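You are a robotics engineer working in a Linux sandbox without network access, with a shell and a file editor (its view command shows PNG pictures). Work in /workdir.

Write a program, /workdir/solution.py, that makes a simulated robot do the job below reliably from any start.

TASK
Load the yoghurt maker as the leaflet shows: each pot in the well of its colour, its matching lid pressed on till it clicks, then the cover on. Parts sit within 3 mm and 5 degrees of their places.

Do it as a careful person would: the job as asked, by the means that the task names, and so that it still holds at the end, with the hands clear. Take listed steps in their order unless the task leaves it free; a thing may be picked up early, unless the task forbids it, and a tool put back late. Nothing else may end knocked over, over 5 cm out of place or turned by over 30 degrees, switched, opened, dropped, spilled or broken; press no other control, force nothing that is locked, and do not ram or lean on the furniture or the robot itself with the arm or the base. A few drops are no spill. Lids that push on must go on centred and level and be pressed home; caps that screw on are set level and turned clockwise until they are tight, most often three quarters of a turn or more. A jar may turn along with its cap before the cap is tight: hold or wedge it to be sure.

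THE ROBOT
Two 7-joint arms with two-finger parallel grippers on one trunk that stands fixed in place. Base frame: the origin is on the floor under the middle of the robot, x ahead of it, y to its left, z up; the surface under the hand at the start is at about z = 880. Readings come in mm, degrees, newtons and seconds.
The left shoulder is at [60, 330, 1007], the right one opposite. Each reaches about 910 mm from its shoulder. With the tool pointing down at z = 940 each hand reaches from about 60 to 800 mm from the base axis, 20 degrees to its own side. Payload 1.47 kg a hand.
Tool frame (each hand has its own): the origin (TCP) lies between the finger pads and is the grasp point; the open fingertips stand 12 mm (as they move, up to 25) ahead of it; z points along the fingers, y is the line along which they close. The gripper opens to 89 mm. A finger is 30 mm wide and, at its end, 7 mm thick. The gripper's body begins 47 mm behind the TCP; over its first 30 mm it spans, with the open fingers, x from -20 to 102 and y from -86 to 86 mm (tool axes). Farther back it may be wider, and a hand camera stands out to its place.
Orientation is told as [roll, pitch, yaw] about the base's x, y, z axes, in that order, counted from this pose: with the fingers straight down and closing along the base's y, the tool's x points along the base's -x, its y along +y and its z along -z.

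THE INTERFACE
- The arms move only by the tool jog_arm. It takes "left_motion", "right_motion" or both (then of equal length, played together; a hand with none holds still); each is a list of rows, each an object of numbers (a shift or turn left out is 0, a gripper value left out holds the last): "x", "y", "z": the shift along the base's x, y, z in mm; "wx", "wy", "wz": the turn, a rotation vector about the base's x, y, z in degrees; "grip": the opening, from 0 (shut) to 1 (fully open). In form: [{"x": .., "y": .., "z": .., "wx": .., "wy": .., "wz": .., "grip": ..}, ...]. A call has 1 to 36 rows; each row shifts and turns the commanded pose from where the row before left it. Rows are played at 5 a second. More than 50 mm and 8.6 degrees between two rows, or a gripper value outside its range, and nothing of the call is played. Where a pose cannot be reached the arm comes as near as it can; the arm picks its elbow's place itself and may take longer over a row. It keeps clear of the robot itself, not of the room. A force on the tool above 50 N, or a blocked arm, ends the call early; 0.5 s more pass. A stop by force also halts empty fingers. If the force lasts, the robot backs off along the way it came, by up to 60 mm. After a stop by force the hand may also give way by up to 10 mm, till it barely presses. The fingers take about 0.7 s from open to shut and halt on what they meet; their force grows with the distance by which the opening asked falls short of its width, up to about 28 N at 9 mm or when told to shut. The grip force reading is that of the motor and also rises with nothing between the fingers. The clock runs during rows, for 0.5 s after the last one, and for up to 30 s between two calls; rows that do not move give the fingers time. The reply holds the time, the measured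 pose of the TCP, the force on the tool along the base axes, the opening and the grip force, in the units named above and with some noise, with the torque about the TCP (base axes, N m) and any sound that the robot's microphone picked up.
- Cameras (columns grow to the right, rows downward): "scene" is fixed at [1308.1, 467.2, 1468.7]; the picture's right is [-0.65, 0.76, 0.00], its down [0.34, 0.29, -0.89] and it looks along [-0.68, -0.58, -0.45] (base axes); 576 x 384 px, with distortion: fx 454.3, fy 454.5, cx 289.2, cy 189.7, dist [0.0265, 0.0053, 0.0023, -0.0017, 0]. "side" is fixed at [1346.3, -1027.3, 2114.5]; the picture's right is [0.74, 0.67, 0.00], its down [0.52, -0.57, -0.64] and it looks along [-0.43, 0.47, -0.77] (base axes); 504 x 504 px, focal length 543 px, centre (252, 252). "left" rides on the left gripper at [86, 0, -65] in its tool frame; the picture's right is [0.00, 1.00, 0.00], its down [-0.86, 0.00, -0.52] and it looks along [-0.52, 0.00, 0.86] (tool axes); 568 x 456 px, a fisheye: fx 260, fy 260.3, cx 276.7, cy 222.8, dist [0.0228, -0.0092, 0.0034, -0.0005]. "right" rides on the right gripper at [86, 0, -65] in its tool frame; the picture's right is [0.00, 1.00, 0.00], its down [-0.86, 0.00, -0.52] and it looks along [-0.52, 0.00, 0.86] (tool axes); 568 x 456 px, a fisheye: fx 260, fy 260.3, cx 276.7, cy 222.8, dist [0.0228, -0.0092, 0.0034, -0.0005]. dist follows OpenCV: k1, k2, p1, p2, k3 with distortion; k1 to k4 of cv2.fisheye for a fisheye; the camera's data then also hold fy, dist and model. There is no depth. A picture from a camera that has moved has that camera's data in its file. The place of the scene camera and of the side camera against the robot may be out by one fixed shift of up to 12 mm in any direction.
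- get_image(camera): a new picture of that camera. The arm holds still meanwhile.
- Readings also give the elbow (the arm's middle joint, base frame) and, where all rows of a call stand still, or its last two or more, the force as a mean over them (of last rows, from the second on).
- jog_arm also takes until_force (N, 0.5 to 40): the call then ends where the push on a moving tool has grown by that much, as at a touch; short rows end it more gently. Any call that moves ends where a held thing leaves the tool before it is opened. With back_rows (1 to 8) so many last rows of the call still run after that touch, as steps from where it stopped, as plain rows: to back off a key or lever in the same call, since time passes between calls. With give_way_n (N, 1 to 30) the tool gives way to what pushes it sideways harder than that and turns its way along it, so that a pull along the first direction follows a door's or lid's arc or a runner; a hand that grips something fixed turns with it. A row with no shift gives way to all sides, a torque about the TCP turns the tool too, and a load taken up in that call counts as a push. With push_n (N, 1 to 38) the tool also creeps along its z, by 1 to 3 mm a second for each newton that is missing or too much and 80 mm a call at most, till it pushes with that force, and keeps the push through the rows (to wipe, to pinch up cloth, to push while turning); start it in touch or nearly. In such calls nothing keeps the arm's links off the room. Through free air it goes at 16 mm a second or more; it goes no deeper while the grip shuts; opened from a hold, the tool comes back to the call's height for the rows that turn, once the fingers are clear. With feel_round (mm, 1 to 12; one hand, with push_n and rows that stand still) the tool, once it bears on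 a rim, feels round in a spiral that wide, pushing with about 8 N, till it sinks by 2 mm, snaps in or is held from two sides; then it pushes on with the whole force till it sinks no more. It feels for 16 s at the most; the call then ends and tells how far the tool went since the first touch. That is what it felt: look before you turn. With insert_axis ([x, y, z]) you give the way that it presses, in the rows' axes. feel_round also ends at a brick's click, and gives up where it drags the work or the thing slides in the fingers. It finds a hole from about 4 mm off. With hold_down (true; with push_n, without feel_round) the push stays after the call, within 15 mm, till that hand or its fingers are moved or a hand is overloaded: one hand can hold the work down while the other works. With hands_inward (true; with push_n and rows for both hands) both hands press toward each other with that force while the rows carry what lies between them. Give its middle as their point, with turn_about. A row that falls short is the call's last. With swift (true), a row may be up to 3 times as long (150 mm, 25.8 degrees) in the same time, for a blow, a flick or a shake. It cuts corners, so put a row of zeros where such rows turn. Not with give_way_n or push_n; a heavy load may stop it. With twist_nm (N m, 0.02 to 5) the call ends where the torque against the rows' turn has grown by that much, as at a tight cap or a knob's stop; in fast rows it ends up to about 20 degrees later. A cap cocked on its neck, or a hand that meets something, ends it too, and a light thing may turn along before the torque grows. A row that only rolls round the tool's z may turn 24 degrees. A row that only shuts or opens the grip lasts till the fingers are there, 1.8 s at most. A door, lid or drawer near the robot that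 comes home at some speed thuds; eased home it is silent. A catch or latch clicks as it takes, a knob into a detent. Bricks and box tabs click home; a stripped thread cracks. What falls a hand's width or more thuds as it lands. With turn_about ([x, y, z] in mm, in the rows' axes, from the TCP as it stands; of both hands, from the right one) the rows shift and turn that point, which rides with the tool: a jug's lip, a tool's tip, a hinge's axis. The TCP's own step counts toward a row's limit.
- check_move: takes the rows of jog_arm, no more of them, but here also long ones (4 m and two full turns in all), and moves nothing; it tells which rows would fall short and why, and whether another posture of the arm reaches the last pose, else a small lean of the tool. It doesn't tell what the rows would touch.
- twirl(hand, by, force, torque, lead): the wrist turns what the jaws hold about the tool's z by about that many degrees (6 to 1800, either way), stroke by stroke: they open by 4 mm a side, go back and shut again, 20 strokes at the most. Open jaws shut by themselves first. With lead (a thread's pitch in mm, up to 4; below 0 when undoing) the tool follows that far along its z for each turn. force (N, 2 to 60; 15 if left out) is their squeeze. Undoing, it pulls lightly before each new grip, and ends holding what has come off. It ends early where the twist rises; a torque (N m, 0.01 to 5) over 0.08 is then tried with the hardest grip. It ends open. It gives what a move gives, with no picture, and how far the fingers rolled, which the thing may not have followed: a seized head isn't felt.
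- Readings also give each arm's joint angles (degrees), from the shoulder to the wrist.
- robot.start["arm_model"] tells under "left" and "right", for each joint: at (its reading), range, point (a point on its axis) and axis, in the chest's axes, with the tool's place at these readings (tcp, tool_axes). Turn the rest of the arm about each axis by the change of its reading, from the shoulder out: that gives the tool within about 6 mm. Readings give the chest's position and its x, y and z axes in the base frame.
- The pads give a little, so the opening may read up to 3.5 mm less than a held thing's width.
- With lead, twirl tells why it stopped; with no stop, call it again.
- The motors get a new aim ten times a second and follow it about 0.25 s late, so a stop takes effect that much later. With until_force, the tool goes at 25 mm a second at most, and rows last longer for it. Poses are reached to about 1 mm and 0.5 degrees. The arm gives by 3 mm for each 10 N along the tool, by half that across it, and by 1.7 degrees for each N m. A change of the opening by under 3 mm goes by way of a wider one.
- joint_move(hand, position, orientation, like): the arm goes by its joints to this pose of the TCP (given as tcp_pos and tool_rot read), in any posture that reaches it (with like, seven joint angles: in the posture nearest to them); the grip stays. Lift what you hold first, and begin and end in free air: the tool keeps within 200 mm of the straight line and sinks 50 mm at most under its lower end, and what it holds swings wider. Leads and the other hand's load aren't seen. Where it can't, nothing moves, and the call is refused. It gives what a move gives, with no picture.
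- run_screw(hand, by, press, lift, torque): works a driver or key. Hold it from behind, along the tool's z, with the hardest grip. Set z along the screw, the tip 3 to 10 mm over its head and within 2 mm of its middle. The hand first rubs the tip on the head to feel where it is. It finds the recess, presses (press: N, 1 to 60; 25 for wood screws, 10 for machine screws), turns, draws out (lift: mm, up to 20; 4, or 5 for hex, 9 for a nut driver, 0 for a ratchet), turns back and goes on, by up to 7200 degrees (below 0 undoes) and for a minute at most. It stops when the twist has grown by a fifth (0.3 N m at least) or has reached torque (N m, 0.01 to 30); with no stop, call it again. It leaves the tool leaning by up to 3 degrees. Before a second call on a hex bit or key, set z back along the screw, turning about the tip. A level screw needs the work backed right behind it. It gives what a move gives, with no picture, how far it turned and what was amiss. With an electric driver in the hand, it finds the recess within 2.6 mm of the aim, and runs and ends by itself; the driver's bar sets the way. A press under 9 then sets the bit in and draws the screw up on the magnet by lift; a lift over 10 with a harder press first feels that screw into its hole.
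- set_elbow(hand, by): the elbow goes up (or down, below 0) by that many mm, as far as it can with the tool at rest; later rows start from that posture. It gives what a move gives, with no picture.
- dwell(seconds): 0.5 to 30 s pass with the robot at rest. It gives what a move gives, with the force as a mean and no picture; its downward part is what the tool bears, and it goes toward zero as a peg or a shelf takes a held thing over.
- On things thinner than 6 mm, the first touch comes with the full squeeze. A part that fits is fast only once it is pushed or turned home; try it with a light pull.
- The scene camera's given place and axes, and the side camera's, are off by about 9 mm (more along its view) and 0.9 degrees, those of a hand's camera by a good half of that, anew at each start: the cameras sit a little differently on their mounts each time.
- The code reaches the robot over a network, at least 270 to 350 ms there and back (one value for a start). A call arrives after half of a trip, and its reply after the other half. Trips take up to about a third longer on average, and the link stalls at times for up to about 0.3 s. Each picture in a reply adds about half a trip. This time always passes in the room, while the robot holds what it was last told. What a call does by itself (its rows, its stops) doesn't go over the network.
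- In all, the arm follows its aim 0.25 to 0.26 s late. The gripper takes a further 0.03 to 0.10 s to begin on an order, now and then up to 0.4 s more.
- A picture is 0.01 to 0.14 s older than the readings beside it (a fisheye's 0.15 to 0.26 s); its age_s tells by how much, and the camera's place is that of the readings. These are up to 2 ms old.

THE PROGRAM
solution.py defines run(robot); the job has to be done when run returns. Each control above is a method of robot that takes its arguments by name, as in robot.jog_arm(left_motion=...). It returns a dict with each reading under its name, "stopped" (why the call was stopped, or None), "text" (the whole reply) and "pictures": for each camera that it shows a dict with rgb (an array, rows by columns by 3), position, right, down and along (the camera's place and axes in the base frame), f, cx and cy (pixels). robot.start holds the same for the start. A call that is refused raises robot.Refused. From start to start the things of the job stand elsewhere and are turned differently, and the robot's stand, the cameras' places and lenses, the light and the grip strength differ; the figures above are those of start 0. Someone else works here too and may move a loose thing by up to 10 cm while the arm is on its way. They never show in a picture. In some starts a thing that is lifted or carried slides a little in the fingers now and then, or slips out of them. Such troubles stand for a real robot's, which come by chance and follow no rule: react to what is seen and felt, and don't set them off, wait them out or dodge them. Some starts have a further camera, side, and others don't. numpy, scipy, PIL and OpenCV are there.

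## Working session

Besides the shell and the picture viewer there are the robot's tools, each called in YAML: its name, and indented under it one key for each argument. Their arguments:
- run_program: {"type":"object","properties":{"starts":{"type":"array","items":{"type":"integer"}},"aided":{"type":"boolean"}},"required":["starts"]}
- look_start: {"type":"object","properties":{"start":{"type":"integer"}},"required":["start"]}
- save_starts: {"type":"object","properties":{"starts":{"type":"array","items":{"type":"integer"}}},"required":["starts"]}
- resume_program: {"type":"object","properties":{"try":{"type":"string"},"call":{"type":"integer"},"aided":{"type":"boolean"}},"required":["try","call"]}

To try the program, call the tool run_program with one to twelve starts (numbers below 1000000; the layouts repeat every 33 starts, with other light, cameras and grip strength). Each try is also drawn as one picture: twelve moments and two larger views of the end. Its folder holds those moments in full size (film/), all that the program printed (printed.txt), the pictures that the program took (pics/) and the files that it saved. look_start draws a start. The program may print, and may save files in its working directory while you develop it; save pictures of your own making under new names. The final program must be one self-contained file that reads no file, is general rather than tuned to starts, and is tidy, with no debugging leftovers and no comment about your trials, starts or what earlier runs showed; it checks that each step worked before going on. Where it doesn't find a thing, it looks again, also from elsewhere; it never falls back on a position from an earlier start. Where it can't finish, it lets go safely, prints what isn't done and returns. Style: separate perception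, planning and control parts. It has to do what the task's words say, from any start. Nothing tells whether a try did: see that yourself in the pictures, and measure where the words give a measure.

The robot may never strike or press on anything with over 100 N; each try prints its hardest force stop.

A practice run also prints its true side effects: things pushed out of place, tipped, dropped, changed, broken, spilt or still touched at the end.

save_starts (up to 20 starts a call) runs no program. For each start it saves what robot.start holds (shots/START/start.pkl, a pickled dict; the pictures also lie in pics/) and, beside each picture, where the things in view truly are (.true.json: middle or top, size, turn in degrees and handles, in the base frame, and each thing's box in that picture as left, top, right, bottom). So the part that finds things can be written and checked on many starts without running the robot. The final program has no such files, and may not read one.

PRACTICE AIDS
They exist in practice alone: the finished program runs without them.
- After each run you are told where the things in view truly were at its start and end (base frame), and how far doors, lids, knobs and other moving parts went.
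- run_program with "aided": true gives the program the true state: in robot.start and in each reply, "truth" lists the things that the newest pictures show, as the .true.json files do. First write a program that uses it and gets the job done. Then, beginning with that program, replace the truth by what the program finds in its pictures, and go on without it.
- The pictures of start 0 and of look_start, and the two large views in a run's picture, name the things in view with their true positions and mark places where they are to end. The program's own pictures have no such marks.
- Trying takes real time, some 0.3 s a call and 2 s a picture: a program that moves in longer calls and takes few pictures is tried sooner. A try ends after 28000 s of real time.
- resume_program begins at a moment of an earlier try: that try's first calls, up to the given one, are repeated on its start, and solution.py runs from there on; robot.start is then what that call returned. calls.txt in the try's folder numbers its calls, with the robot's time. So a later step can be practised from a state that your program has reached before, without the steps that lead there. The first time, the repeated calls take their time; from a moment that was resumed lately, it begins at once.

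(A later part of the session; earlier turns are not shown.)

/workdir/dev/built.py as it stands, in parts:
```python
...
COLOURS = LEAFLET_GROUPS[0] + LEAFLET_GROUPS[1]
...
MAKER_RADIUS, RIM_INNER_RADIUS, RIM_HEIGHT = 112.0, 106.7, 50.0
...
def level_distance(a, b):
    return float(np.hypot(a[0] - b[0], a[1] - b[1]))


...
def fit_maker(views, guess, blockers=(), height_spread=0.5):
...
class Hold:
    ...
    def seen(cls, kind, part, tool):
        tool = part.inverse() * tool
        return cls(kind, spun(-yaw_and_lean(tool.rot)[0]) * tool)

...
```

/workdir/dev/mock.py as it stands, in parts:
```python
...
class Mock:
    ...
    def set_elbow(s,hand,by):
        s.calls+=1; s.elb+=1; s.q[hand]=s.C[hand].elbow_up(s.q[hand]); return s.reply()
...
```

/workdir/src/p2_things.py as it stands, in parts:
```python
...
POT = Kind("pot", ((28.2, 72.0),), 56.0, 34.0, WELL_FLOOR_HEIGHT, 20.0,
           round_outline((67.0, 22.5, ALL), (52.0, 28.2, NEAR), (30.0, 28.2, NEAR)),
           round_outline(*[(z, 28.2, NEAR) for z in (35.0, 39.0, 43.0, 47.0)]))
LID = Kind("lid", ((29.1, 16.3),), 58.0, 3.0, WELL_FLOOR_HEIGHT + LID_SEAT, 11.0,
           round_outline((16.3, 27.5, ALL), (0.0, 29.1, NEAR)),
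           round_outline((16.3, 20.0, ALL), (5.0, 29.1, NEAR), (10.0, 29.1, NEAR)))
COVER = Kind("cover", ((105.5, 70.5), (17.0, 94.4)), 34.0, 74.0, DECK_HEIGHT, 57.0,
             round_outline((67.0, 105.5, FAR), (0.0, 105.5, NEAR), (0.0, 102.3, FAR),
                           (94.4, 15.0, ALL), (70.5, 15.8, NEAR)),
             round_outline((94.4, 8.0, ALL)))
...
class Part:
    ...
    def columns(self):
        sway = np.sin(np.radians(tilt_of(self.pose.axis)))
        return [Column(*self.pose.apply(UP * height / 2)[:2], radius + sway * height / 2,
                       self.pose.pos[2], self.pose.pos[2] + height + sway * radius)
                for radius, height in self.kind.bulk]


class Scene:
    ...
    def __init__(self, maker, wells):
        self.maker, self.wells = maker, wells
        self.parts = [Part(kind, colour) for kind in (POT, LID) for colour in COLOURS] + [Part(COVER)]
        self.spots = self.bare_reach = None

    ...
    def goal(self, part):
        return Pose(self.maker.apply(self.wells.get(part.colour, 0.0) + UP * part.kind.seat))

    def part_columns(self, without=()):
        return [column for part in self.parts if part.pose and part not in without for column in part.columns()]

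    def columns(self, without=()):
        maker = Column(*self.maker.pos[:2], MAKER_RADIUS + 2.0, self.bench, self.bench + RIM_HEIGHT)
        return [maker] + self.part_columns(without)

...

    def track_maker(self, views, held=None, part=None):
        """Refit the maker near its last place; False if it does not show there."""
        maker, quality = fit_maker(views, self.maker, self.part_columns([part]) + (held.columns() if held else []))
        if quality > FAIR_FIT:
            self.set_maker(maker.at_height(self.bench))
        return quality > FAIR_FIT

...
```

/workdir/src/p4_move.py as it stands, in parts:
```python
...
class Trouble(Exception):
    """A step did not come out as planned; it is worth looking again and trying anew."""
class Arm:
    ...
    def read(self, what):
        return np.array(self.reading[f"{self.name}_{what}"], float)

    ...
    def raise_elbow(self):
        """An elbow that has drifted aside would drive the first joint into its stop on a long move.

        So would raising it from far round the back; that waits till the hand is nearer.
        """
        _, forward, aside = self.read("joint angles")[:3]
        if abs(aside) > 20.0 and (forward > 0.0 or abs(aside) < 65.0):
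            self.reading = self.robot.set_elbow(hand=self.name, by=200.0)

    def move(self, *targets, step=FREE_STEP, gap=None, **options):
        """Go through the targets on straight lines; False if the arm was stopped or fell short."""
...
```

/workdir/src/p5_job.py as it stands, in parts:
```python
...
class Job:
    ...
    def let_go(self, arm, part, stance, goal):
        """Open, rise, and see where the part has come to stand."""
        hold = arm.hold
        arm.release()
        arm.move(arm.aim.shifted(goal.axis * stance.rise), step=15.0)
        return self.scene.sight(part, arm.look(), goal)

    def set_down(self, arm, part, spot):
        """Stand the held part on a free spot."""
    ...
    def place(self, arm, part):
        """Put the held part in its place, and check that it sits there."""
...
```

```bash
cd /workdir; cat src/p5_job.py; cat dev/rec.py
```

```text
# ======================================================================================
# The job
# ======================================================================================

class GiveUp(Exception):
    """The job cannot be finished."""


class Job:
    PARKING = (295.0, -18.0, 1170.0, 40.0)  # distance, inward angle, height, swing
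    STATIONS = ((470.0, 10.0), (550.0, 30.0), (400.0, 38.0))
    TOURS = ((1140.0, 30.0), (1100.0, 65.0), (1150.0, 100.0))  # height and swing, for looking from elsewhere
    MOST_TRIES = 8

    def __init__(self, robot):
        self.arms = {name: Arm(robot, name) for name in ("left", "right")}
        self.scene = self.planner = None

    def run(self):
        self.get_bearings()
        for part in self.planner.order():
            self.deliver(part)

    # ---- keeping the arms out of each other's way

    def park(self, arm):
        parking = arm.shoulder.station(*self.PARKING)
        if arm.aim.is_near(parking, 10.0, 5.0):
            return
        if self.planner:
            arm.travel(parking, self.planner.room())
        else:
            arm.move(parking)

    def use(self, hand):
        for arm in self.arms.values():
            if arm.name != hand:
                self.park(arm)
        return self.arms[hand]

    # ---- looking round

    def tour(self, hand, height, swing):
        """Pictures of one side of the bench from above."""
        arm = self.use(hand)
        self.park(arm)
        views = [arm.look()]
        for distance, inward in self.STATIONS:
            arm.move(arm.shoulder.station(distance, inward, height, swing), gap=FULL_OPENING)
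            views.append(arm.look())
        return views

    def circle_maker(self, hand, maker, distance, stances):
        """Pictures of the maker with the hand turned and leant in several ways."""
        arm, views = self.use(hand), []
        over = Pose(arm.shoulder.drawn_in(maker.pos, distance))
        for height, swing, lean in stances:
            pose = arm.shoulder.tool_at(over.raised(height).pos, swing, (0.0, lean))
            arm.move(pose.shifted((DECK_HEIGHT - height) * pose.axis * [1, 1, 0]))
            views.append(arm.look())
        return views

    def get_bearings(self):
        """Find the maker, calibrate both hand cameras on it, then find the parts."""
        left, right = self.arms["left"], self.arms["right"]
        for arm in (left, right):
            arm.unwind()
        for tour in self.TOURS:
            right_views = self.tour("right", *tour)
            maker = search_maker(right_views, MAKER_AREA, BENCH_GUESS)
            if maker is None:
                continue
            close = self.circle_maker("right", maker, 540.0, ((180, 30, 0), (210, 110, 20), (210, 110, -20), (180, 200, 0)))
            right.mount, maker, quality = calibrate(close + right_views, maker, (15.0, 15.0, 3.0, 3.0))
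            wells = well_colours([view.mounted(right.mount) for view in close], maker)
            if quality > 0.6 and wells:
                break
        else:
            raise GiveUp("the yoghurt maker was not found")
        left_views = self.tour("left", *self.TOURS[0])
        close = self.circle_maker("left", maker, 570.0, ((220, 30, 0), (220, 100, 0)))
        left.mount, _, _ = calibrate(close + left_views[2:], maker, (0.01,) * 4)
        self.scene = Scene(maker, wells)
        self.planner = Planner(self.scene, {name: arm.shoulder for name, arm in self.arms.items()})
        self.scene.find_parts([View(view.picture, view.gap, arm.mount)
                               for arm, views in ((right, right_views), (left, left_views + close)) for view in views])
        if self.scene.missing():
            self.survey(self.TOURS[1:])

    def survey(self, tours=TOURS):
        """Find the maker and the loose parts anew, looking from elsewhere while any is missing."""
        views = []
        for tour in tours:
            views += self.tour("left", *tour) + self.tour("right", *tour)
            if self.scene.find_maker(views):
                self.scene.find_parts(views)
                if not self.scene.missing():
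                    return

    # ---- moving a part

    def deliver(self, part):
        barred = []
        for _ in range(self.MOST_TRIES):
            if part.pose is None:
                raise GiveUp(f"the {part} was not found")
            move = self.planner.choose(part, barred)
            if move.cost == np.inf:
                raise GiveUp(f"the {part} cannot be gripped where it is")
            try:
                self.transfer(part, move, barred)
            except Trouble as trouble:
                print(f"{part}: {trouble}; looking again")
                self.survey()
            if part.placed:
                return
        raise GiveUp(f"the {part} would not go to its place")

    def transfer(self, part, move, barred):
        arm = self.use(move.hand)
        if not self.pick(arm, part, move, barred):
            return
        try:
            if move.spot:
                self.set_down(arm, part, move.spot)
            else:
                self.place(arm, part)
        except Trouble:
            if arm.hold:
                self.set_down(arm, part, part.pose)
            raise

    def pick(self, arm, part, move, barred):
        """Grip and lift a part; False if a last look shows that it needs a new plan."""
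        kind, hold, stance = part.kind, move.hold, move.stance
        arm.travel(stance.hover(hold, part.pose), self.planner.room(), gap=kind.grip_width + FINGER_PLAY)
        expected = part.pose
        seen = self.scene.sight(part, arm.look(), expected)
        if seen is None:
            raise Trouble("it is not where it was")
        part.pose = seen
        if level_distance(seen.pos, expected.pos) > 5.0:
            return False
        way_in = [stance.tool(hold, part.pose, height) for height in (kind.height - kind.tip_height + 3.0, 0.0)]
        gripped = arm.glide(way_in, 5.0) and arm.grip(hold)
        arm.move(stance.hover(hold, part.pose), step=15.0)
        if not gripped:
            barred.append(stance.yaw)
            raise Trouble("the fingers did not get round it")
        return True

    def hover_over(self, arm, part, goal):
        """Carry the held part over a goal, which may move with the maker, and see how it sits in the hand."""
        for _ in range(4):
            room, expected, hold = self.planner.room(without=[part]), goal(), arm.hold
            stance = best_stance(arm.shoulder, hold, expected, room)
            if stance.cost == np.inf:
                raise Trouble("there is no room for the hand")
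            arm.travel(stance.hover(hold, expected), room)
            view = arm.look()
            seen = sight_in_hand(part.kind, view, hold.part_in(view.tool))
            if seen:
                arm.hold = Hold.seen(part.kind, seen, view.tool)
            if level_distance(expected.pos, self.scene.maker.pos) < MAKER_RADIUS:
                if not self.scene.track_maker([view], replace(part, pose=arm.load), part):
                    raise Trouble("the maker is not where it was")
            if stance.hover(arm.hold, goal()).is_near(arm.pose, 7.0, 5.0):
                break
        return stance

    def let_go(self, arm, part, stance, goal):
        """Open, rise, and see where the part has come to stand."""
        hold = arm.hold
        arm.release()
        arm.move(arm.aim.shifted(goal.axis * stance.rise), step=15.0)
        return self.scene.sight(part, arm.look(), goal)

    def set_down(self, arm, part, spot):
        """Stand the held part on a free spot."""
        stance = self.hover_over(arm, part, lambda: spot)
        if arm.glide([stance.tool(arm.hold, spot, 5.0)], 5.0):
            arm.glide([stance.tool(arm.hold, spot, -8.0)], 4.0, arm.GENTLE_STEP)
        if arm.load.pos[2] > spot.pos[2] + 6.0:
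            arm.move(stance.hover(arm.hold, spot), step=15.0)
            raise Trouble("its spot on the bench is taken")
        seen = self.let_go(arm, part, stance, spot)
        if seen is None:
            raise Trouble("it does not show where it was set down")
        part.pose = seen

    def place(self, arm, part):
        """Put the held part in its place, and check that it sits there."""
        for _ in range(3):
            stance = self.hover_over(arm, part, lambda: self.scene.goal(part))
            goal = self.scene.goal(part)
            if self.seat(arm, part.kind, stance, goal):
                break
            arm.move(stance.hover(arm.hold, goal), step=15.0)
        else:
            raise Trouble("it does not go down into its place")
        seen = self.let_go(arm, part, stance, goal)
        part.pose, part.placed = goal, True

    def seat(self, arm, kind, stance, goal):
        """Lower the held part into its place; True when it is all the way down, a lid with a click."""
        def at(height):
            return stance.tool(arm.hold, goal, height)

        def short():
            return arm.load.pos[2] - goal.pos[2]

        arm.heard = ""
        if arm.glide([at(kind.entry + 9.0), at(kind.entry + 2.0)], 5.0):
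            arm.glide([at(-12.0)], 7.0, 3.0)
        if 4.0 < short() < kind.entry + 4.0 and "snap" not in arm.heard:
            arm.feel_in(10.0)
        if kind is not LID:
            return short() < 4.0
        for force in (14.0, 24.0):
            if short() < 4.0 or "snap" in arm.heard:
                arm.glide([at(-25.0)], force, arm.GENTLE_STEP)
                if "snap" in arm.heard:
                    return True
        return False

    def wind_up(self):
        """Get both hands clear, and tell what is not done."""
        for arm in self.arms.values():
            self.park(arm)


def run(robot):
    job = Job(robot)
    try:
        job.run()
    except (GiveUp, Trouble) as reason:
        print(f"Stopped: {reason}.")
    job.wind_up()


# ---- development wrapper
import pickle as _pickle, time as _time, traceback as _tb
_run = run
class _Rec:
    def __init__(s, robot):
        s.r = robot; s.start = robot.start; s.Refused = robot.Refused; s.n = 0; s.notes = []
        s.log = [('start', {}, s.slim(robot.start))]
    @staticmethod
    def slim(rep):
        d = dict(rep)
        if d.get('pictures'): d['pictures'] = {c: {k: v for k, v in p.items() if k != 'rgb'} for c, p in d['pictures'].items()}
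        return d
    def __getattr__(s, name):
        def call(**k):
            rep = getattr(s.r, name)(**k); s.n += 1
            s.log.append((name, k, s.slim(rep))); return rep
        return call
def run(robot):
    rec = _Rec(robot); t0 = _time.time()
    try: _run(rec)
    except Exception: _tb.print_exc()
    finally:
        _pickle.dump(rec.log, open('log.pkl', 'wb'))
        print('calls', rec.n, 'real', round(_time.time() - t0), 'cpu', round(_time.process_time()))
```

```bash
cd /workdir; python3 - <<'EOF'
import re
p='src/p2_things.py'; s=open(p).read()
s=s.replace('''    def track_maker(self, views, held=None, part=None):
        """Refit the maker near its last place; False if it does not show there."""
        maker, quality = fit_maker(views, self.maker, self.part_columns([part]) + (held.columns() if held else []))
''','''    def track_maker(self, views):
        """Refit the maker near its last place; False if it does not show there. The cover is clear."""
        maker, quality = fit_maker(views, self.maker, self.part_columns(without=[self.cover]))
''')
s=s.replace('''        self.parts = [Part(kind, colour) for kind in (POT, LID) for colour in COLOURS] + [Part(COVER)]
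''','''        self.cover = Part(COVER)
        self.parts = [Part(kind, colour) for kind in (POT, LID) for colour in COLOURS] + [self.cover]
''')
open(p,'w').write(s)

p='src/p5_job.py'; s=open(p).read()
s=s.replace('''            if level_distance(expected.pos, self.scene.maker.pos) < MAKER_RADIUS:
                if not self.scene.track_maker([view], replace(part, pose=arm.load), part):
                    raise Trouble("the maker is not where it was")
''','''            part.pose = arm.load
            if level_distance(expected.pos, self.scene.maker.pos) < MAKER_RADIUS and not self.scene.track_maker([view]):
                raise Trouble("the maker is not where it was")
''')
s=s.replace('''        try:
            if move.spot:
                self.set_down(arm, part, move.spot)
            else:
                self.place(arm, part)
        except Trouble:
            if arm.hold:
                self.set_down(arm, part, part.pose)
            raise
''','''        origin = part.pose
        try:
            if move.spot:
                self.set_down(arm, part, move.spot)
            else:
                self.place(arm, part)
        except Trouble:
            if arm.hold:
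                self.set_down(arm, part, origin)
            raise
''')
s=s.replace('''        seen = self.let_go(arm, part, stance, goal)
        part.pose, part.placed = goal, True
''','''        seen = self.let_go(arm, part, stance, goal)
        print(part, "after release", None if seen is None else (seen.pos - goal.pos).round(1))
        part.pose, part.placed = goal, True
''')
open(p,'w').write(s)

p='src/p4_move.py'; s=open(p).read()
s=s.replace('''            self.reading = self.robot.set_elbow(hand=self.name, by=200.0)
''','''            self.reading = self.robot.set_elbow(hand=self.name, by=200.0)
            self.aim = self.pose
''')
open(p,'w').write(s)
EOF
dev/mk.sh; cat dev/mock.py | head -120; cat dev/replay.py; cat dev/show.py; cat dev/lib.py
```

```text
1379 solution.py
"""Kinematic mock with true perception: checks reach, joint stops and clearance of whole plans."""
import sys,time,os; sys.path.insert(0,'/workdir/dev')
from lib import *
from ik import Chain
from t_plan import world,FL
class Mock:
    class Refused(Exception): pass
    def __init__(s,n):
        d,T=load(n); s.T=T; s.d=d; s.C={h:Chain(d['arm_model'][h],np.array(d['chest position'])) for h in ('left','right')}
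        s.q={h:np.radians(d[h+'_joint angles']) for h in s.C}; s.gap={h:88.9 for h in s.C}; s.cmd={h:s.C[h].fk(s.q[h])[:2] for h in s.C}
        s.start=dict(s.reply(),**{k:d[k] for k in ('arm_model','chest position','chest axes')}); s.calls=0; s.rows=0; s.worst={}; s.job=None; s.elb=0
        s.obst=[(n,t) for n,t in T.items() if 'yoghurt' not in n and 'pot lid' not in n and 'size' in t]
    def reply(s,stopped=None,**k):
        r=dict(stopped=stopped,text='',clock=0,**k)
        for h in s.C:
            p,R,P,_=s.C[h].fk(s.q[h]); r[h+'_tcp_pos']=p; r[h+'_tool_rot']=Rot.from_matrix(R@S.FINGERS_DOWN).as_euler('xyz',degrees=True)
            r[h+'_joint angles']=np.degrees(s.q[h]); r[h+'_finger_gap']=s.gap[h]; r[h+'_wrist_force']=[0,0,0]
        return r
    def note(s,k,v,what=''):
        if k not in s.worst or v<s.worst[k][0]: s.worst[k]=(round(float(v)),what,s.calls)
    def set_elbow(s,hand,by):
        s.calls+=1; s.elb+=1; s.q[hand]=s.C[hand].elbow_up(s.q[hand]); return s.reply()
    def jog_arm(s,until_force=None,**k):
        h='left' if 'left_motion' in k else 'right'; s.calls+=1; C=s.C[h]; arm=s.job.arms[h]; rows=k[h+'_motion']; assert 1<=len(rows)<=36
        for r in rows:
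            d=np.array([r.get(a,0) for a in 'xyz']); w=np.array([r.get('w'+a,0) for a in 'xyz']); assert np.linalg.norm(d)<=50 and np.linalg.norm(w)<=8.6,(d,w); s.rows+=1
            if 'grip' in r: s.gap[h]=r['grip']*88.9 if r['grip'] else s.part.kind.grip_width
            p,R=s.cmd[h]
            for _ in range(2): p=p+d/2; R=S.turn(w/2)@R; s.q[h]=C.step(s.q[h],p,R)
            s.cmd[h]=p,R; fp,fR,P,_=C.fk(s.q[h]); tool=S.Pose(fp,fR)
            m=np.degrees(np.minimum(s.q[h]-C.lim[:,0],C.lim[:,1]-s.q[h])); s.note('joint',m.min(),f'{h[0]}J{m.argmin()+1}'); s.note('miss',-np.linalg.norm(fp-p)); s.note('elbow z',P[3][2])
            pts=arm.hold.points(True) if arm.hold else S.gripper_points(s.gap[h],S.fingertip_lead(s.gap[h])); pts=tool.apply(pts)
            for n,t in s.obst:
                l=np.abs((pts-t['centre'])@S.turn([0,0,t.get('yaw',0)]))-np.array(t['size'])/2; s.note('thing',np.linalg.norm(np.maximum(l,0),axis=1).min(),n)
            if s.job.scene and np.linalg.norm(d[:2])>3: s.note('travel',s.job.planner.room([s.part] if arm.hold or until_force else []).clearance(pts),str(s.part))
            if until_force and arm.hold:
                foot=arm.hold.part_in(tool).pos; sc=s.job.scene
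                inside=S.level_distance(foot,sc.maker.pos)<100; floor=sc.goal(s.part).pos[2] if inside else 880
                if foot[2]<floor:
                    s.cmd[h]=p+[0,0,floor-foot[2]],R; s.q[h]=C.step(s.q[h],*s.cmd[h]); return s.reply('touch',**(dict(heard=['snap']) if inside and until_force>10 else {}))
        return s.reply()
def simulate(n):
    M=Mock(n); c,wells,P,T=world(n); M.part=None; out=[]
    class V:
        def __init__(s,pic=None,gap=0,mount=None,tool=None): s.tool=tool; s.picture=None; s.gap=0
        def mounted(s,m): return s
    S.View=V; S.Arm.look=lambda a:V(tool=a.pose); mk=S.Pose(c)
    S.search_maker=lambda *a:mk; S.calibrate=lambda *a:(np.zeros(6),mk,1.); S.well_colours=lambda *a:{k:w-c for k,w in wells.items()}
    def find(sc,views):
        for p in sc.parts:
            if p.pose is None: p.pose=P[p.kind,p.colour or None]
        sc.spots=S.Grid(S.HANDOVER_AREA,10).points(880).reshape(-1,3); b=T.get('board'); sc.bare_reach=np.clip(np.min([p.pose.pos[0] for p in sc.parts if p.pose.pos[2]>885]+[600])-50-sc.spots[:,0],0,100)
    S.Scene.find_parts=find; S.Scene.find_maker=S.Scene.track_maker=lambda *a,**k:True
    S.Scene.sight=lambda sc,part,v,e:e; S.sight_in_hand=lambda k,v,e:e
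    def choose(pl,part,*a):
        m=CH(pl,part,*a); M.part=part; pit=round(S.yaw_and_lean(m.hold.tool.rot)[1][1])
        if m.spot or pit or m.cost>3 or m.hand=='left': out.append(f"{part.kind.name[0]}{part.colour[:3]}{'>' if m.spot else ':'}{m.hand[0]}{pit or ''}({m.cost:.1f})")
        return m
    S.Planner.choose=choose
    job=M.job=S.Job(M)
    try: job.run(); res='done'
    except (S.GiveUp,S.Trouble) as e: res='FAIL '+str(e)
    print(n,res,M.calls,'calls',M.elb,'elbow',M.rows,'rows',' '.join(f'{k}={v[0]}{"/"+v[1] if v[1] else ""}@{v[2]}' for k,v in M.worst.items()),*(out if os.environ.get('V') else []),flush=True)
CH=S.Planner.choose
if __name__=='__main__':
    for n in map(int,sys.argv[1:]): simulate(n)
"""Replay a recorded run through the recorded program (or the current one with CUR=1), printing estimates against the truth."""
import sys,os,pickle,glob,importlib.util; sys.path.insert(0,'/workdir/dev')
import numpy as np, cv2
np.set_printoptions(precision=1,suppress=True,linewidth=220)
FL=dict(yellow='lemon',red='strawberry',white='plain',brown='chocolate',blue='blueberry',green='pistachio')
def tname(p): return 'yoghurt maker cover' if p.kind.name=='cover' else FL[p.colour]+' yoghurt pot' if p.kind.name=='pot' else p.colour+' pot lid'
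class End(BaseException): pass
class Fake:
    class Refused(Exception): pass
    def __init__(s,run,stop=10**9):
        s.dir=f'/workdir/runs/{run}'; s.L=pickle.load(open(s.dir+'/log.pkl','rb')); s.n=0; s.stop=stop; s.truth={}
        fs=[f for f in sorted(glob.glob(s.dir+'/pics/*.png'),key=lambda f:int(os.path.basename(f).split('_')[0])) if '/000_' not in f]
        s.files=dict(zip([n for n,l in enumerate(s.L) if l[0]=='get_image'],fs)); s.start=s.full(0)
    def full(s,n):
        r=dict(s.L[n][2])
        if r.get('pictures'): r['pictures']={c:dict(p,rgb=cv2.imread(s.files[n] if n else f'{s.dir}/pics/000_{c}.png')[:,:,::-1].copy()) for c,p in r['pictures'].items()}
        for t in r.get('truth',[]): s.truth[t['name']]=dict(t,n=n)
        return r
    def __getattr__(s,name):
        def call(**k):
            s.n+=1
            if s.n>=len(s.L) or s.n>s.stop: raise End()
            if s.L[s.n][0]!=name: print('DIVERGED at',s.n,name,s.L[s.n][0]); raise End()
            return s.full(s.n)
        return call
def module(run):
    if os.environ.get('CUR'):
        from lib import S; return S
    sp=importlib.util.spec_from_file_location('sol',f'/workdir/runs/{run}/solution.py'); m=importlib.util.module_from_spec(sp); sys.modules['sol']=m; sp.loader.exec_module(m); return m
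def replay(run,stop=10**9):
    S=module(run); F=Fake(run,stop); job=S.Job(F); keep=[]
    def terr(part,pose):
        t=F.truth.get(tname(part))
        if not t: return ''
        return f"err {pose.apply([0,0,part.kind.height/2])-t['centre']} tilt {S.tilt_of(pose.axis):.1f}/{t['tilt']}"+('' if t['n']==F.n else ' (old)')
    bf=S.best_fit; last={}
    def best_fit(kind,views,guesses,*a,**k):
        r=bf(kind,views,guesses,*a,**k); last.update(pose=r[0],q=r[1],kind=kind,view=views[0],n=F.n,guess=guesses[0],args=(a,k)); keep.append(dict(last)); return r
    S.best_fit=best_fit
    sg=S.Scene.sight
    def sight(self,part,views,expected,**k):
        r=sg(self,part,views,expected,**k); print(F.n,'sight',part,'OK' if r else 'NONE',f"q {last['q']:.2f} d",last['pose'].pos-expected.pos,terr(part,last['pose'])); return r
    S.Scene.sight=sight
    ih=S.sight_in_hand
    def inhand(kind,view,expected,*a,**k):
        r=ih(kind,view,expected,*a,**k); print(F.n,' hand',cur[0],'OK' if r else 'NONE',f"q {last['q']:.2f} d",last['pose'].pos-expected.pos,terr(cur[0],last['pose'])); return r
    S.sight_in_hand=inhand
    fm=S.fit_maker; tm=S.Scene.track_maker
    def track(self,*a,**k):
        def fit(views,g,*aa,**kk):
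            r=fm(views,g,*aa,**kk); print(F.n,' maker q %.2f'%r[1],r[0].pos-g.pos,r[0].pos,round(S.bearing(r[0].rot[:,0]),2)); return r
        S.fit_maker=fit
        try: return tm(self,*a,**k)
        finally: S.fit_maker=fm
    S.Scene.track_maker=track
    ch=S.Planner.choose; cur=[None]
    def choose(self,part,*a):
        m=ch(self,part,*a); cur[0]=part; print(F.n,'plan',part,m.hand,f'cost {m.cost:.1f} pitch {S.yaw_and_lean(m.hold.tool.rot)[1][1]:.0f} swing {self.shoulders[m.hand].swing(m.stance.hover(m.hold,part.pose)):.0f}','spot' if m.spot else ''); return m
    S.Planner.choose=choose
    fp=S.Scene.find_parts
    def find(self,views):
        fp(self,views); print(F.n,'found',*[f'\n     {p}: '+(terr(p,p.pose) if p.pose else 'MISSING') for p in self.parts if not p.placed] if os.environ.get('V') else [str(p) for p in self.missing()],'mounts',*[a.mount for a in job.arms.values()])
    S.Scene.find_parts=find
    try: job.run()
    except End: pass
    except (S.GiveUp,S.Trouble) as e: print('STOP',e)
    return S,F,job,keep
if __name__=='__main__':
    replay(sys.argv[1],*map(int,sys.argv[2:]))
import sys,pickle,numpy as np
run=sys.argv[1]; a=int(sys.argv[2]) if len(sys.argv)>2 else 0; b=int(sys.argv[3]) if len(sys.argv)>3 else 9999
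L=pickle.load(open(f'/workdir/runs/{run}/log.pkl','rb'))
np.set_printoptions(precision=1,suppress=True,linewidth=250)
last=L[0][2]
for n,(name,k,r) in enumerate(L):
    if name=='start': continue
    if name=='get_image':
        if a<=n<=b: print(n,'pic',k['camera'])
        continue
    h='left' if 'left_motion' in k or k.get('hand')=='left' else 'right'; rows=k.get(h+'_motion',[])
    d=np.array([sum(x.get(c,0) for x in rows) for c in 'xyz']); p=np.array(r[h+'_tcp_pos'])
    extra=[l[:230] for l in r['text'].split('\n') if not l.startswith(('left_','right_','chest','clock','left joints','right joints','stops so'))]
    extra=[('TOUCH' if 'changed by as much' in l else l) for l in extra]
    o={x:v for x,v in k.items() if not x.endswith('motion')}
    if a<=n<=b: print(n,f"{r['clock']:.0f}",h[0],len(rows),'d',d,'p',p,'e',p-np.array(last[h+'_tcp_pos'])-d,r[h+'_tool_rot'],'F',r[h+'_wrist_force'],'g',r[h+'_finger_gap'],*(['J',np.round(r[h+'_joint angles']).astype(int).tolist(),np.round(r[h+'_elbow'])] if len(sys.argv)>4 else []),*o.values(),*extra)
    last=r
import sys, glob, json, pickle, numpy as np, cv2, types
sys.path.insert(0,'/workdir/dev')
src=''.join(open(f).read() for f in sorted(glob.glob('/workdir/src/p*.py')))
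open('/workdir/dev/built.py','w').write(src)
import built as S
from geo import load, loadpic
from scipy.spatial.transform import Rotation as Rot
np.set_printoptions(precision=2,suppress=True,linewidth=200)
def toolpose(d,h): return S.Pose(np.array(d[h+'_tcp_pos']),Rot.from_euler('xyz',d[h+'_tool_rot'],degrees=True).as_matrix()@S.FINGERS_DOWN)
def startview(d,h,m=np.zeros(6)): return S.View(d['pictures'][h],d[h+'_finger_gap'],m)
def draw(view,items,z=2,mask=True):
    im=view.rgb.copy()
    if mask: im[view.open==0]=im[view.open==0]*.6+[0,0,90]
    im=cv2.resize(im.astype(np.uint8)[:,:,::-1],None,fx=z,fy=z,interpolation=cv2.INTER_CUBIC)
    for o,p,*c in items:
        P=p.apply(o.points); ok=S.arc_shows(o.arcs,view.facing(P,o.normals@p.rot.T))
        for q in view.project(P[ok]): cv2.circle(im,tuple(np.round((q*z+(z-1)/2)*16).astype(int)),16,c[0] if c else (255,0,255),-1,16,4)
    return im
def tile(ims,cols,out='/workdir/v/a.png'):
    ims=list(ims)
    while len(ims)%cols: ims.append(np.zeros_like(ims[0]))
    cv2.imwrite(out,np.vstack([np.hstack(ims[i:i+cols]) for i in range(0,len(ims),cols)]))
STARTS=sorted(int(p.split('/')[-1]) for p in glob.glob('/workdir/shots/*'))
def loadviews(run):
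    V=pickle.load(open(f'/workdir/runs/{run}/views.pkl','rb'))
    return V
def mkview(v,m=np.zeros(6)): return S.View(v['picture'],v['gap'],m)
def survey(s,run='007'):
    C=pickle.load(open(f'/workdir/dev/calib{run}.pkl','rb'))[s]
    V=loadviews(f'{run}_start{s}')
    return [mkview(v,C[v['arm']]) for v in V if v['tag']!='still'],S.Pose(C['pos'],C['rot']),load(s)[1]
```

run_program:
  starts: [2,3,12,19]
  aided: true

```text
start 2: the program ran to its end; ended at 660 s after 278 calls; force stops 0; side effects: none; picture: runs/010_start2/film.png
truly, at the start (base frame, mm): yoghurt maker middle [506.0, -273.0, 905.0], turned 4.0 degrees; plain yoghurt pot middle [698.0, 5.0, 925.0], turned -92.0 degrees; strawberry yoghurt pot middle [611.0, 91.0, 925.0], turned -65.0 degrees; lemon yoghurt pot middle [698.0, 177.0, 925.0], turned -110.0 degrees; pistachio yoghurt pot middle [583.0, 177.0, 925.0], turned -104.0 degrees; blueberry yoghurt pot middle [698.0, -81.0, 925.0], turned -83.0 degrees; chocolate yoghurt pot middle [698.0, 91.0, 925.0], turned -101.0 degrees; yoghurt maker cover middle [587.0, -556.0, 927.0], turned -89.0 degrees; white pot lid middle [500.0, 173.0, 897.0], turned -170.0 degrees; red pot lid middle [477.0, -83.0, 896.0], turned 0.0 degrees; yellow pot lid middle [564.0, -96.0, 897.0], turned -105.0 degrees; green pot lid middle [524.0, 91.0, 897.0], turned 90.0 degrees; blue pot lid middle [380.0, -13.0, 888.0], turned -143.0 degrees; brown pot lid middle [524.0, 5.0, 897.0], turned 90.0 degrees; lever middle [662.0, 320.0, 1069.0], turned to 0.1 degrees (shut 0.0, open 85.0); yoghurt pot board middle [611.0, 48.0, 884.0], turned -90.0 degrees
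truly, at the end (base frame, mm): yoghurt maker middle [506.0, -273.0, 905.0], turned 4.0 degrees; plain yoghurt pot middle [578.0, -265.0, 940.0], turned 89.0 degrees; strawberry yoghurt pot middle [538.0, -205.0, 940.0], turned 30.0 degrees; lemon yoghurt pot middle [467.0, -210.0, 940.0], turned -163.0 degrees; pistachio yoghurt pot middle [435.0, -274.0, 940.0], turned -80.0 degrees; blueberry yoghurt pot middle [475.0, -334.0, 940.0], turned -119.0 degrees; chocolate yoghurt pot middle [547.0, -329.0, 940.0], turned 149.0 degrees; yoghurt maker cover middle [507.0, -270.0, 971.0], turned -58.0 degrees; white pot lid middle [578.0, -265.0, 973.0], turned 163.0 degrees; red pot lid middle [538.0, -205.0, 973.0], turned -15.0 degrees; yellow pot lid middle [467.0, -210.0, 973.0], turned 168.0 degrees; green pot lid middle [435.0, -274.0, 973.0], turned 11.0 degrees; blue pot lid middle [475.0, -334.0, 973.0], turned 175.0 degrees; brown pot lid middle [547.0, -329.0, 973.0], turned -9.0 degrees; walnut middle [508.0, 452.0, 903.0], turned -54.0 degrees; nut bowl middle [520.0, 460.0, 901.0], turned 90.0 degrees
truly, parts that move: lever turns from 0 (shut) to 85 (open) degrees: 0.1 at the start, 0.1 to 0.1 on the way, 0.1 at the end; second upper bench drawer from the left slides from 0 (shut) to 405 (open) mm: 0 at the start, 0 to 0 on the way, 0 at the end; sandwich press switch turns from -7 (shut) to 7 (open) degrees: -7 at the start, -7 to -7 on the way, -7 at the end; switch turns from -7 (shut) to 7 (open) degrees: -7 at the start, -7 to -7 on the way, -7 at the end; third upper bench drawer from the left slides from 0 (shut) to 405 (open) mm: 0 at the start, 0 to 0 on the way, 0 at the end
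white pot after release [ 1.2  0.  -0. ]
red pot after release [ 0.1  0.1 -0.1]
yellow pot after release [-0.6  0.9  0.1]
brown pot after release [ 0.1  0.5 -0.1]
blue pot after release [ 0.8 -0.9 -0. ]
green pot after release [ 0.8 -0.4 -0.1]
white lid after release [ 0.2 -1.8  0. ]
red lid: it is not where it was; looking again
red lid after release [ 0.4 -0.2 -0. ]
yellow lid after release [ 0.9 -0.5 -0.1]
brown lid after release [ 1.1  0.3 -0.1]
blue lid after release [ 0.6 -0.2 -0.1]
green lid after release [ 0.8  0.1 -0. ]
cover after release [ 0.7 -0.1 -0.3]
calls 278 real 1420 cpu 120

start 3: the program ran to its end; ended at 1137 s after 460 calls; force stops 0; side effects: none; picture: runs/010_start3/film.png
truly, at the start (base frame, mm): yoghurt maker middle [655.0, -330.0, 905.0], turned -90.0 degrees; plain yoghurt pot middle [747.0, -61.0, 925.0], turned -92.0 degrees; strawberry yoghurt pot middle [579.0, 142.0, 925.0], turned -152.0 degrees; lemon yoghurt pot middle [747.0, 111.0, 925.0], turned -110.0 degrees; pistachio yoghurt pot middle [662.0, 132.0, 925.0], turned -11.0 degrees; blueberry yoghurt pot middle [747.0, -147.0, 925.0], turned -83.0 degrees; chocolate yoghurt pot middle [644.0, 36.0, 925.0], turned -170.0 degrees; yoghurt maker cover middle [658.0, -593.0, 927.0], turned -7.0 degrees; white pot lid middle [421.0, 132.0, 888.0], turned -172.0 degrees; red pot lid middle [636.0, -161.0, 897.0], turned 162.0 degrees; yellow pot lid middle [572.0, -71.0, 897.0], turned 77.0 degrees; green pot lid middle [540.0, 21.0, 897.0], turned 66.0 degrees; blue pot lid middle [459.0, -267.0, 888.0], turned 101.0 degrees; brown pot lid middle [422.0, -101.0, 888.0], turned -92.0 degrees; vent key middle [658.0, 505.0, 982.0], slid to -0.0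 (shut 0.0, open 2.0); pump handle middle [710.0, 550.0, 1052.0], slid to -0.0 (shut 0.0, open 40.0)
truly, at the end (base frame, mm): yoghurt maker middle [655.0, -330.0, 905.0], turned -90.0 degrees; plain yoghurt pot middle [659.0, -401.0, 940.0], turned 175.0 degrees; strawberry yoghurt pot middle [721.0, -365.0, 940.0], turned 90.0 degrees; lemon yoghurt pot middle [720.0, -294.0, 940.0], turned 22.0 degrees; pistachio yoghurt pot middle [658.0, -257.0, 940.0], turned -134.0 degrees; blueberry yoghurt pot middle [596.0, -293.0, 940.0], turned 88.0 degrees; chocolate yoghurt pot middle [596.0, -365.0, 940.0], turned 145.0 degrees; yoghurt maker cover middle [660.0, -330.0, 971.0], turned 17.0 degrees; white pot lid middle [659.0, -401.0, 973.0], turned 1.0 degrees; red pot lid middle [721.0, -365.0, 973.0], turned 81.0 degrees; yellow pot lid middle [720.0, -294.0, 973.0], turned 45.0 degrees; green pot lid middle [658.0, -257.0, 973.0], turned -91.0 degrees; blue pot lid middle [596.0, -293.0, 973.0], turned 24.0 degrees; brown pot lid middle [596.0, -365.0, 973.0], turned -134.0 degrees; walnut middle [557.0, 402.0, 903.0], turned -54.0 degrees; nut bowl middle [570.0, 410.0, 901.0], turned 90.0 degrees
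truly, parts that move: vent key slides from 0 (shut) to 2 (open) mm: -0 at the start, -0 to -0 on the way, -0 at the end; pump handle slides from 0 (shut) to 40 (open) mm: -0 at the start, -0 to -0 on the way, -0 at the end; switch turns from -7 (shut) to 7 (open) degrees: -7 at the start, -7 to -7 on the way, -7 at the end; lever turns from 0 (shut) to 85 (open) degrees: 0.1 at the start, 0.1 to 0.1 on the way, 0.1 at the end; second upper bench drawer from the left slides from 0 (shut) to 405 (open) mm: 0 at the start, 0 to 0 on the way, 0 at the end; sandwich press switch turns from -7 (shut) to 7 (open) degrees: -7 at the start, -7 to -7 on the way, -7 at the end; reamer turns from 0 (shut) to 90 (open) degrees: 0 at the start, 0 to 0 on the way, 0 at the end; third upper bench drawer from the left slides from 0 (shut) to 405 (open) mm: 0 at the start, 0 to 0 on the way, 0 at the end
yellow pot after release [ 0.5 -0.1 -0. ]
red pot after release [ 0.5 -0.7 -0. ]
white pot after release [ 0.3  0.8 -0. ]
green pot: it slipped out of the fingers; looking again
green pot after release [ 0.5 -0.1  0. ]
blue pot: the fingers did not get round it; looking again
blue pot: its spot on the bench is taken; looking again
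blue pot after release [ 1.  -0.4 -0. ]
brown pot after release [ 0.5 -0.2 -0. ]
yellow lid after release [-0.  -0.9  0.1]
red lid after release [ 0.2 -0.1 -0.1]
white lid after release [-0.1 -0.   0.1]
green lid after release [-0.2  0.3  0. ]
blue lid after release [ 0.8 -0.6 -0. ]
brown lid after release [ 1.  -0.6 -0.1]
cover after release [ 1.5 -0.4 -0.4]
calls 460 real 2352 cpu 333

start 12: the program ran to its end; ended at 715 s after 321 calls; force stops 0; side effects: none; picture: runs/010_start12/film.png
truly, at the start (base frame, mm): yoghurt maker middle [605.0, -180.0, 905.0], turned -90.0 degrees; plain yoghurt pot middle [697.0, 89.0, 925.0], turned -92.0 degrees; strawberry yoghurt pot middle [459.0, 5.0, 921.0], turned -172.0 degrees; lemon yoghurt pot middle [615.0, 175.0, 925.0], turned -100.0 degrees; pistachio yoghurt pot middle [683.0, 282.0, 925.0], turned 34.0 degrees; blueberry yoghurt pot middle [697.0, 3.0, 925.0], turned -83.0 degrees; chocolate yoghurt pot middle [697.0, 175.0, 925.0], turned -101.0 degrees; yoghurt maker cover middle [566.0, -429.0, 927.0], turned -87.0 degrees; white pot lid middle [523.0, 261.0, 897.0], turned 90.0 degrees; red pot lid middle [412.0, 144.0, 888.0], turned -41.0 degrees; yellow pot lid middle [610.0, 3.0, 897.0], turned 90.0 degrees; green pot lid middle [528.0, 186.0, 897.0], turned -85.0 degrees; blue pot lid middle [610.0, 89.0, 897.0], turned 90.0 degrees; brown pot lid middle [523.0, 89.0, 897.0], turned 90.0 degrees; yoghurt pot board middle [610.0, 132.0, 884.0], turned -90.0 degrees; lever middle [662.0, 420.0, 1069.0], turned to 0.1 degrees (shut 0.0, open 85.0)
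truly, at the end (base frame, mm): yoghurt maker middle [605.0, -180.0, 905.0], turned -90.0 degrees; plain yoghurt pot middle [608.0, -252.0, 940.0], turned 15.0 degrees; strawberry yoghurt pot middle [671.0, -216.0, 940.0], turned 141.0 degrees; lemon yoghurt pot middle [671.0, -145.0, 940.0], turned -173.0 degrees; pistachio yoghurt pot middle [609.0, -108.0, 940.0], turned -27.0 degrees; blueberry yoghurt pot middle [545.0, -143.0, 940.0], turned -110.0 degrees; chocolate yoghurt pot middle [546.0, -216.0, 940.0], turned 168.0 degrees; yoghurt maker cover middle [608.0, -181.0, 971.0], turned -61.0 degrees; white pot lid middle [608.0, -252.0, 973.0], turned -148.0 degrees; red pot lid middle [671.0, -216.0, 973.0], turned 173.0 degrees; yellow pot lid middle [671.0, -145.0, 973.0], turned 78.0 degrees; green pot lid middle [609.0, -108.0, 973.0], turned -105.0 degrees; blue pot lid middle [545.0, -143.0, 973.0], turned -9.0 degrees; brown pot lid middle [546.0, -216.0, 973.0], turned 36.0 degrees; lever middle [662.0, 420.0, 1069.0], turned to 0.1 degrees (shut 0.0, open 85.0); walnut middle [508.0, 552.0, 903.0], turned -54.0 degrees
truly, parts that move: lever turns from 0 (shut) to 85 (open) degrees: 0.1 at the start, 0.1 to 0.1 on the way, 0.1 at the end; switch turns from -7 (shut) to 7 (open) degrees: -7 at the start, -7 to -7 on the way, -7 at the end; sandwich press switch turns from -7 (shut) to 7 (open) degrees: -7 at the start, -7 to -7 on the way, -7 at the end; second upper bench drawer from the left slides from 0 (shut) to 405 (open) mm: 0 at the start, 0 to 0 on the way, 0 at the end; reamer turns from 0 (shut) to 90 (open) degrees: 0 at the start, 0 to 0 on the way, 0 at the end
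yellow pot after release [0.8 0.1 0. ]
red pot after release [ 0.3 -0.  -0.1]
white pot after release [1.  0.8 0. ]
green pot after release [ 1.4 -0.7  0.1]
blue pot after release [ 0.3 -0.2 -0. ]
brown pot after release [ 0.9  0.7 -0.1]
yellow lid after release [ 0.6 -1.3  0.1]
red lid after release [ 1.1  0.2 -0.1]
white lid: it does not show where it was set down; looking again
white lid after release [-0.7  0.1 -0. ]
green lid after release [ 0.8 -0.1 -0. ]
blue lid after release [-0.1  0.4 -0. ]
brown lid after release [ 0.4 -0.7 -0.1]
cover after release [ 0.  -1.  -0.3]
calls 321 real 1528 cpu 110

start 19: the program ran to its end; ended at 650 s after 286 calls; force stops 0; side effects: none; picture: runs/010_start19/film.png
truly, at the start (base frame, mm): yoghurt maker middle [605.0, -280.0, 905.0], turned -90.0 degrees; plain yoghurt pot middle [697.0, -11.0, 925.0], turned -92.0 degrees; strawberry yoghurt pot middle [604.0, 169.0, 925.0], turned -23.0 degrees; lemon yoghurt pot middle [697.0, 161.0, 925.0], turned -110.0 degrees; pistachio yoghurt pot middle [397.0, 83.0, 916.0], turned -35.0 degrees; blueberry yoghurt pot middle [685.0, -86.0, 925.0], turned 5.0 degrees; chocolate yoghurt pot middle [697.0, 75.0, 925.0], turned -101.0 degrees; yoghurt maker cover middle [602.0, -543.0, 927.0], turned -104.0 degrees; white pot lid middle [499.0, 188.0, 897.0], turned -44.0 degrees; red pot lid middle [496.0, -115.0, 897.0], turned 63.0 degrees; yellow pot lid middle [390.0, -4.0, 888.0], turned 178.0 degrees; green pot lid middle [521.0, 100.0, 897.0], turned -85.0 degrees; blue pot lid middle [588.0, -124.0, 897.0], turned -86.0 degrees; brown pot lid middle [594.0, -20.0, 897.0], turned 159.0 degrees; lever middle [662.0, 320.0, 1069.0], turned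 to 0.1 degrees (shut 0.0, open 85.0); yoghurt pot board middle [610.0, 32.0, 884.0], turned -90.0 degrees
truly, at the end (base frame, mm): yoghurt maker middle [605.0, -280.0, 905.0], turned -90.0 degrees; plain yoghurt pot middle [608.0, -352.0, 940.0], turned -70.0 degrees; strawberry yoghurt pot middle [671.0, -315.0, 940.0], turned -170.0 degrees; lemon yoghurt pot middle [670.0, -243.0, 940.0], turned 154.0 degrees; pistachio yoghurt pot middle [607.0, -208.0, 940.0], turned -74.0 degrees; blueberry yoghurt pot middle [547.0, -244.0, 940.0], turned -88.0 degrees; chocolate yoghurt pot middle [546.0, -315.0, 940.0], turned 169.0 degrees; yoghurt maker cover middle [607.0, -278.0, 971.0], turned -77.0 degrees; white pot lid middle [608.0, -352.0, 973.0], turned 134.0 degrees; red pot lid middle [671.0, -315.0, 973.0], turned -52.0 degrees; yellow pot lid middle [670.0, -243.0, 973.0], turned 125.0 degrees; green pot lid middle [607.0, -208.0, 973.0], turned -100.0 degrees; blue pot lid middle [547.0, -244.0, 973.0], turned -140.0 degrees; brown pot lid middle [546.0, -315.0, 973.0], turned 119.0 degrees; nut bowl middle [520.0, 460.0, 901.0], turned 90.0 degrees; lever middle [662.0, 320.0, 1069.0], turned to 0.1 degrees (shut 0.0, open 85.0)
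truly, parts that move: lever turns from 0 (shut) to 85 (open) degrees: 0.1 at the start, 0.1 to 0.1 on the way, 0.1 at the end; switch turns from -7 (shut) to 7 (open) degrees: -7 at the start, -7 to -7 on the way, -7 at the end; second upper bench drawer from the left slides from 0 (shut) to 405 (open) mm: 0 at the start, 0 to 0 on the way, 0 at the end; sandwich press switch turns from -7 (shut) to 7 (open) degrees: -7 at the start, -7 to -7 on the way, -7 at the end; reamer turns from 0 (shut) to 90 (open) degrees: 0 at the start, 0 to 0 on the way, 0 at the end; third upper bench drawer from the left slides from 0 (shut) to 405 (open) mm: 0 at the start, 0 to 0 on the way, 0 at the end
yellow pot after release [ 0.1 -0.4  0. ]
red pot after release [-0.7 -0.1 -0. ]
white pot after release [0.7 0.2 0. ]
green pot after release [ 0.4 -0.1  0. ]
blue pot after release [ 0.5  0.1 -0. ]
brown pot after release [ 0.3  0.  -0.1]
yellow lid after release [-0.3  0.1  0. ]
red lid after release [ 0.4  0.2 -0. ]
white lid after release [-0.2 -0.4  0. ]
green lid after release [-0.6 -0.1 -0. ]
blue lid after release [ 1.1 -0.8 -0. ]
brown lid after release [ 0.3 -0.1 -0.1]
cover after release [-1.   1.  -0.4]
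calls 286 real 1378 cpu 90
```

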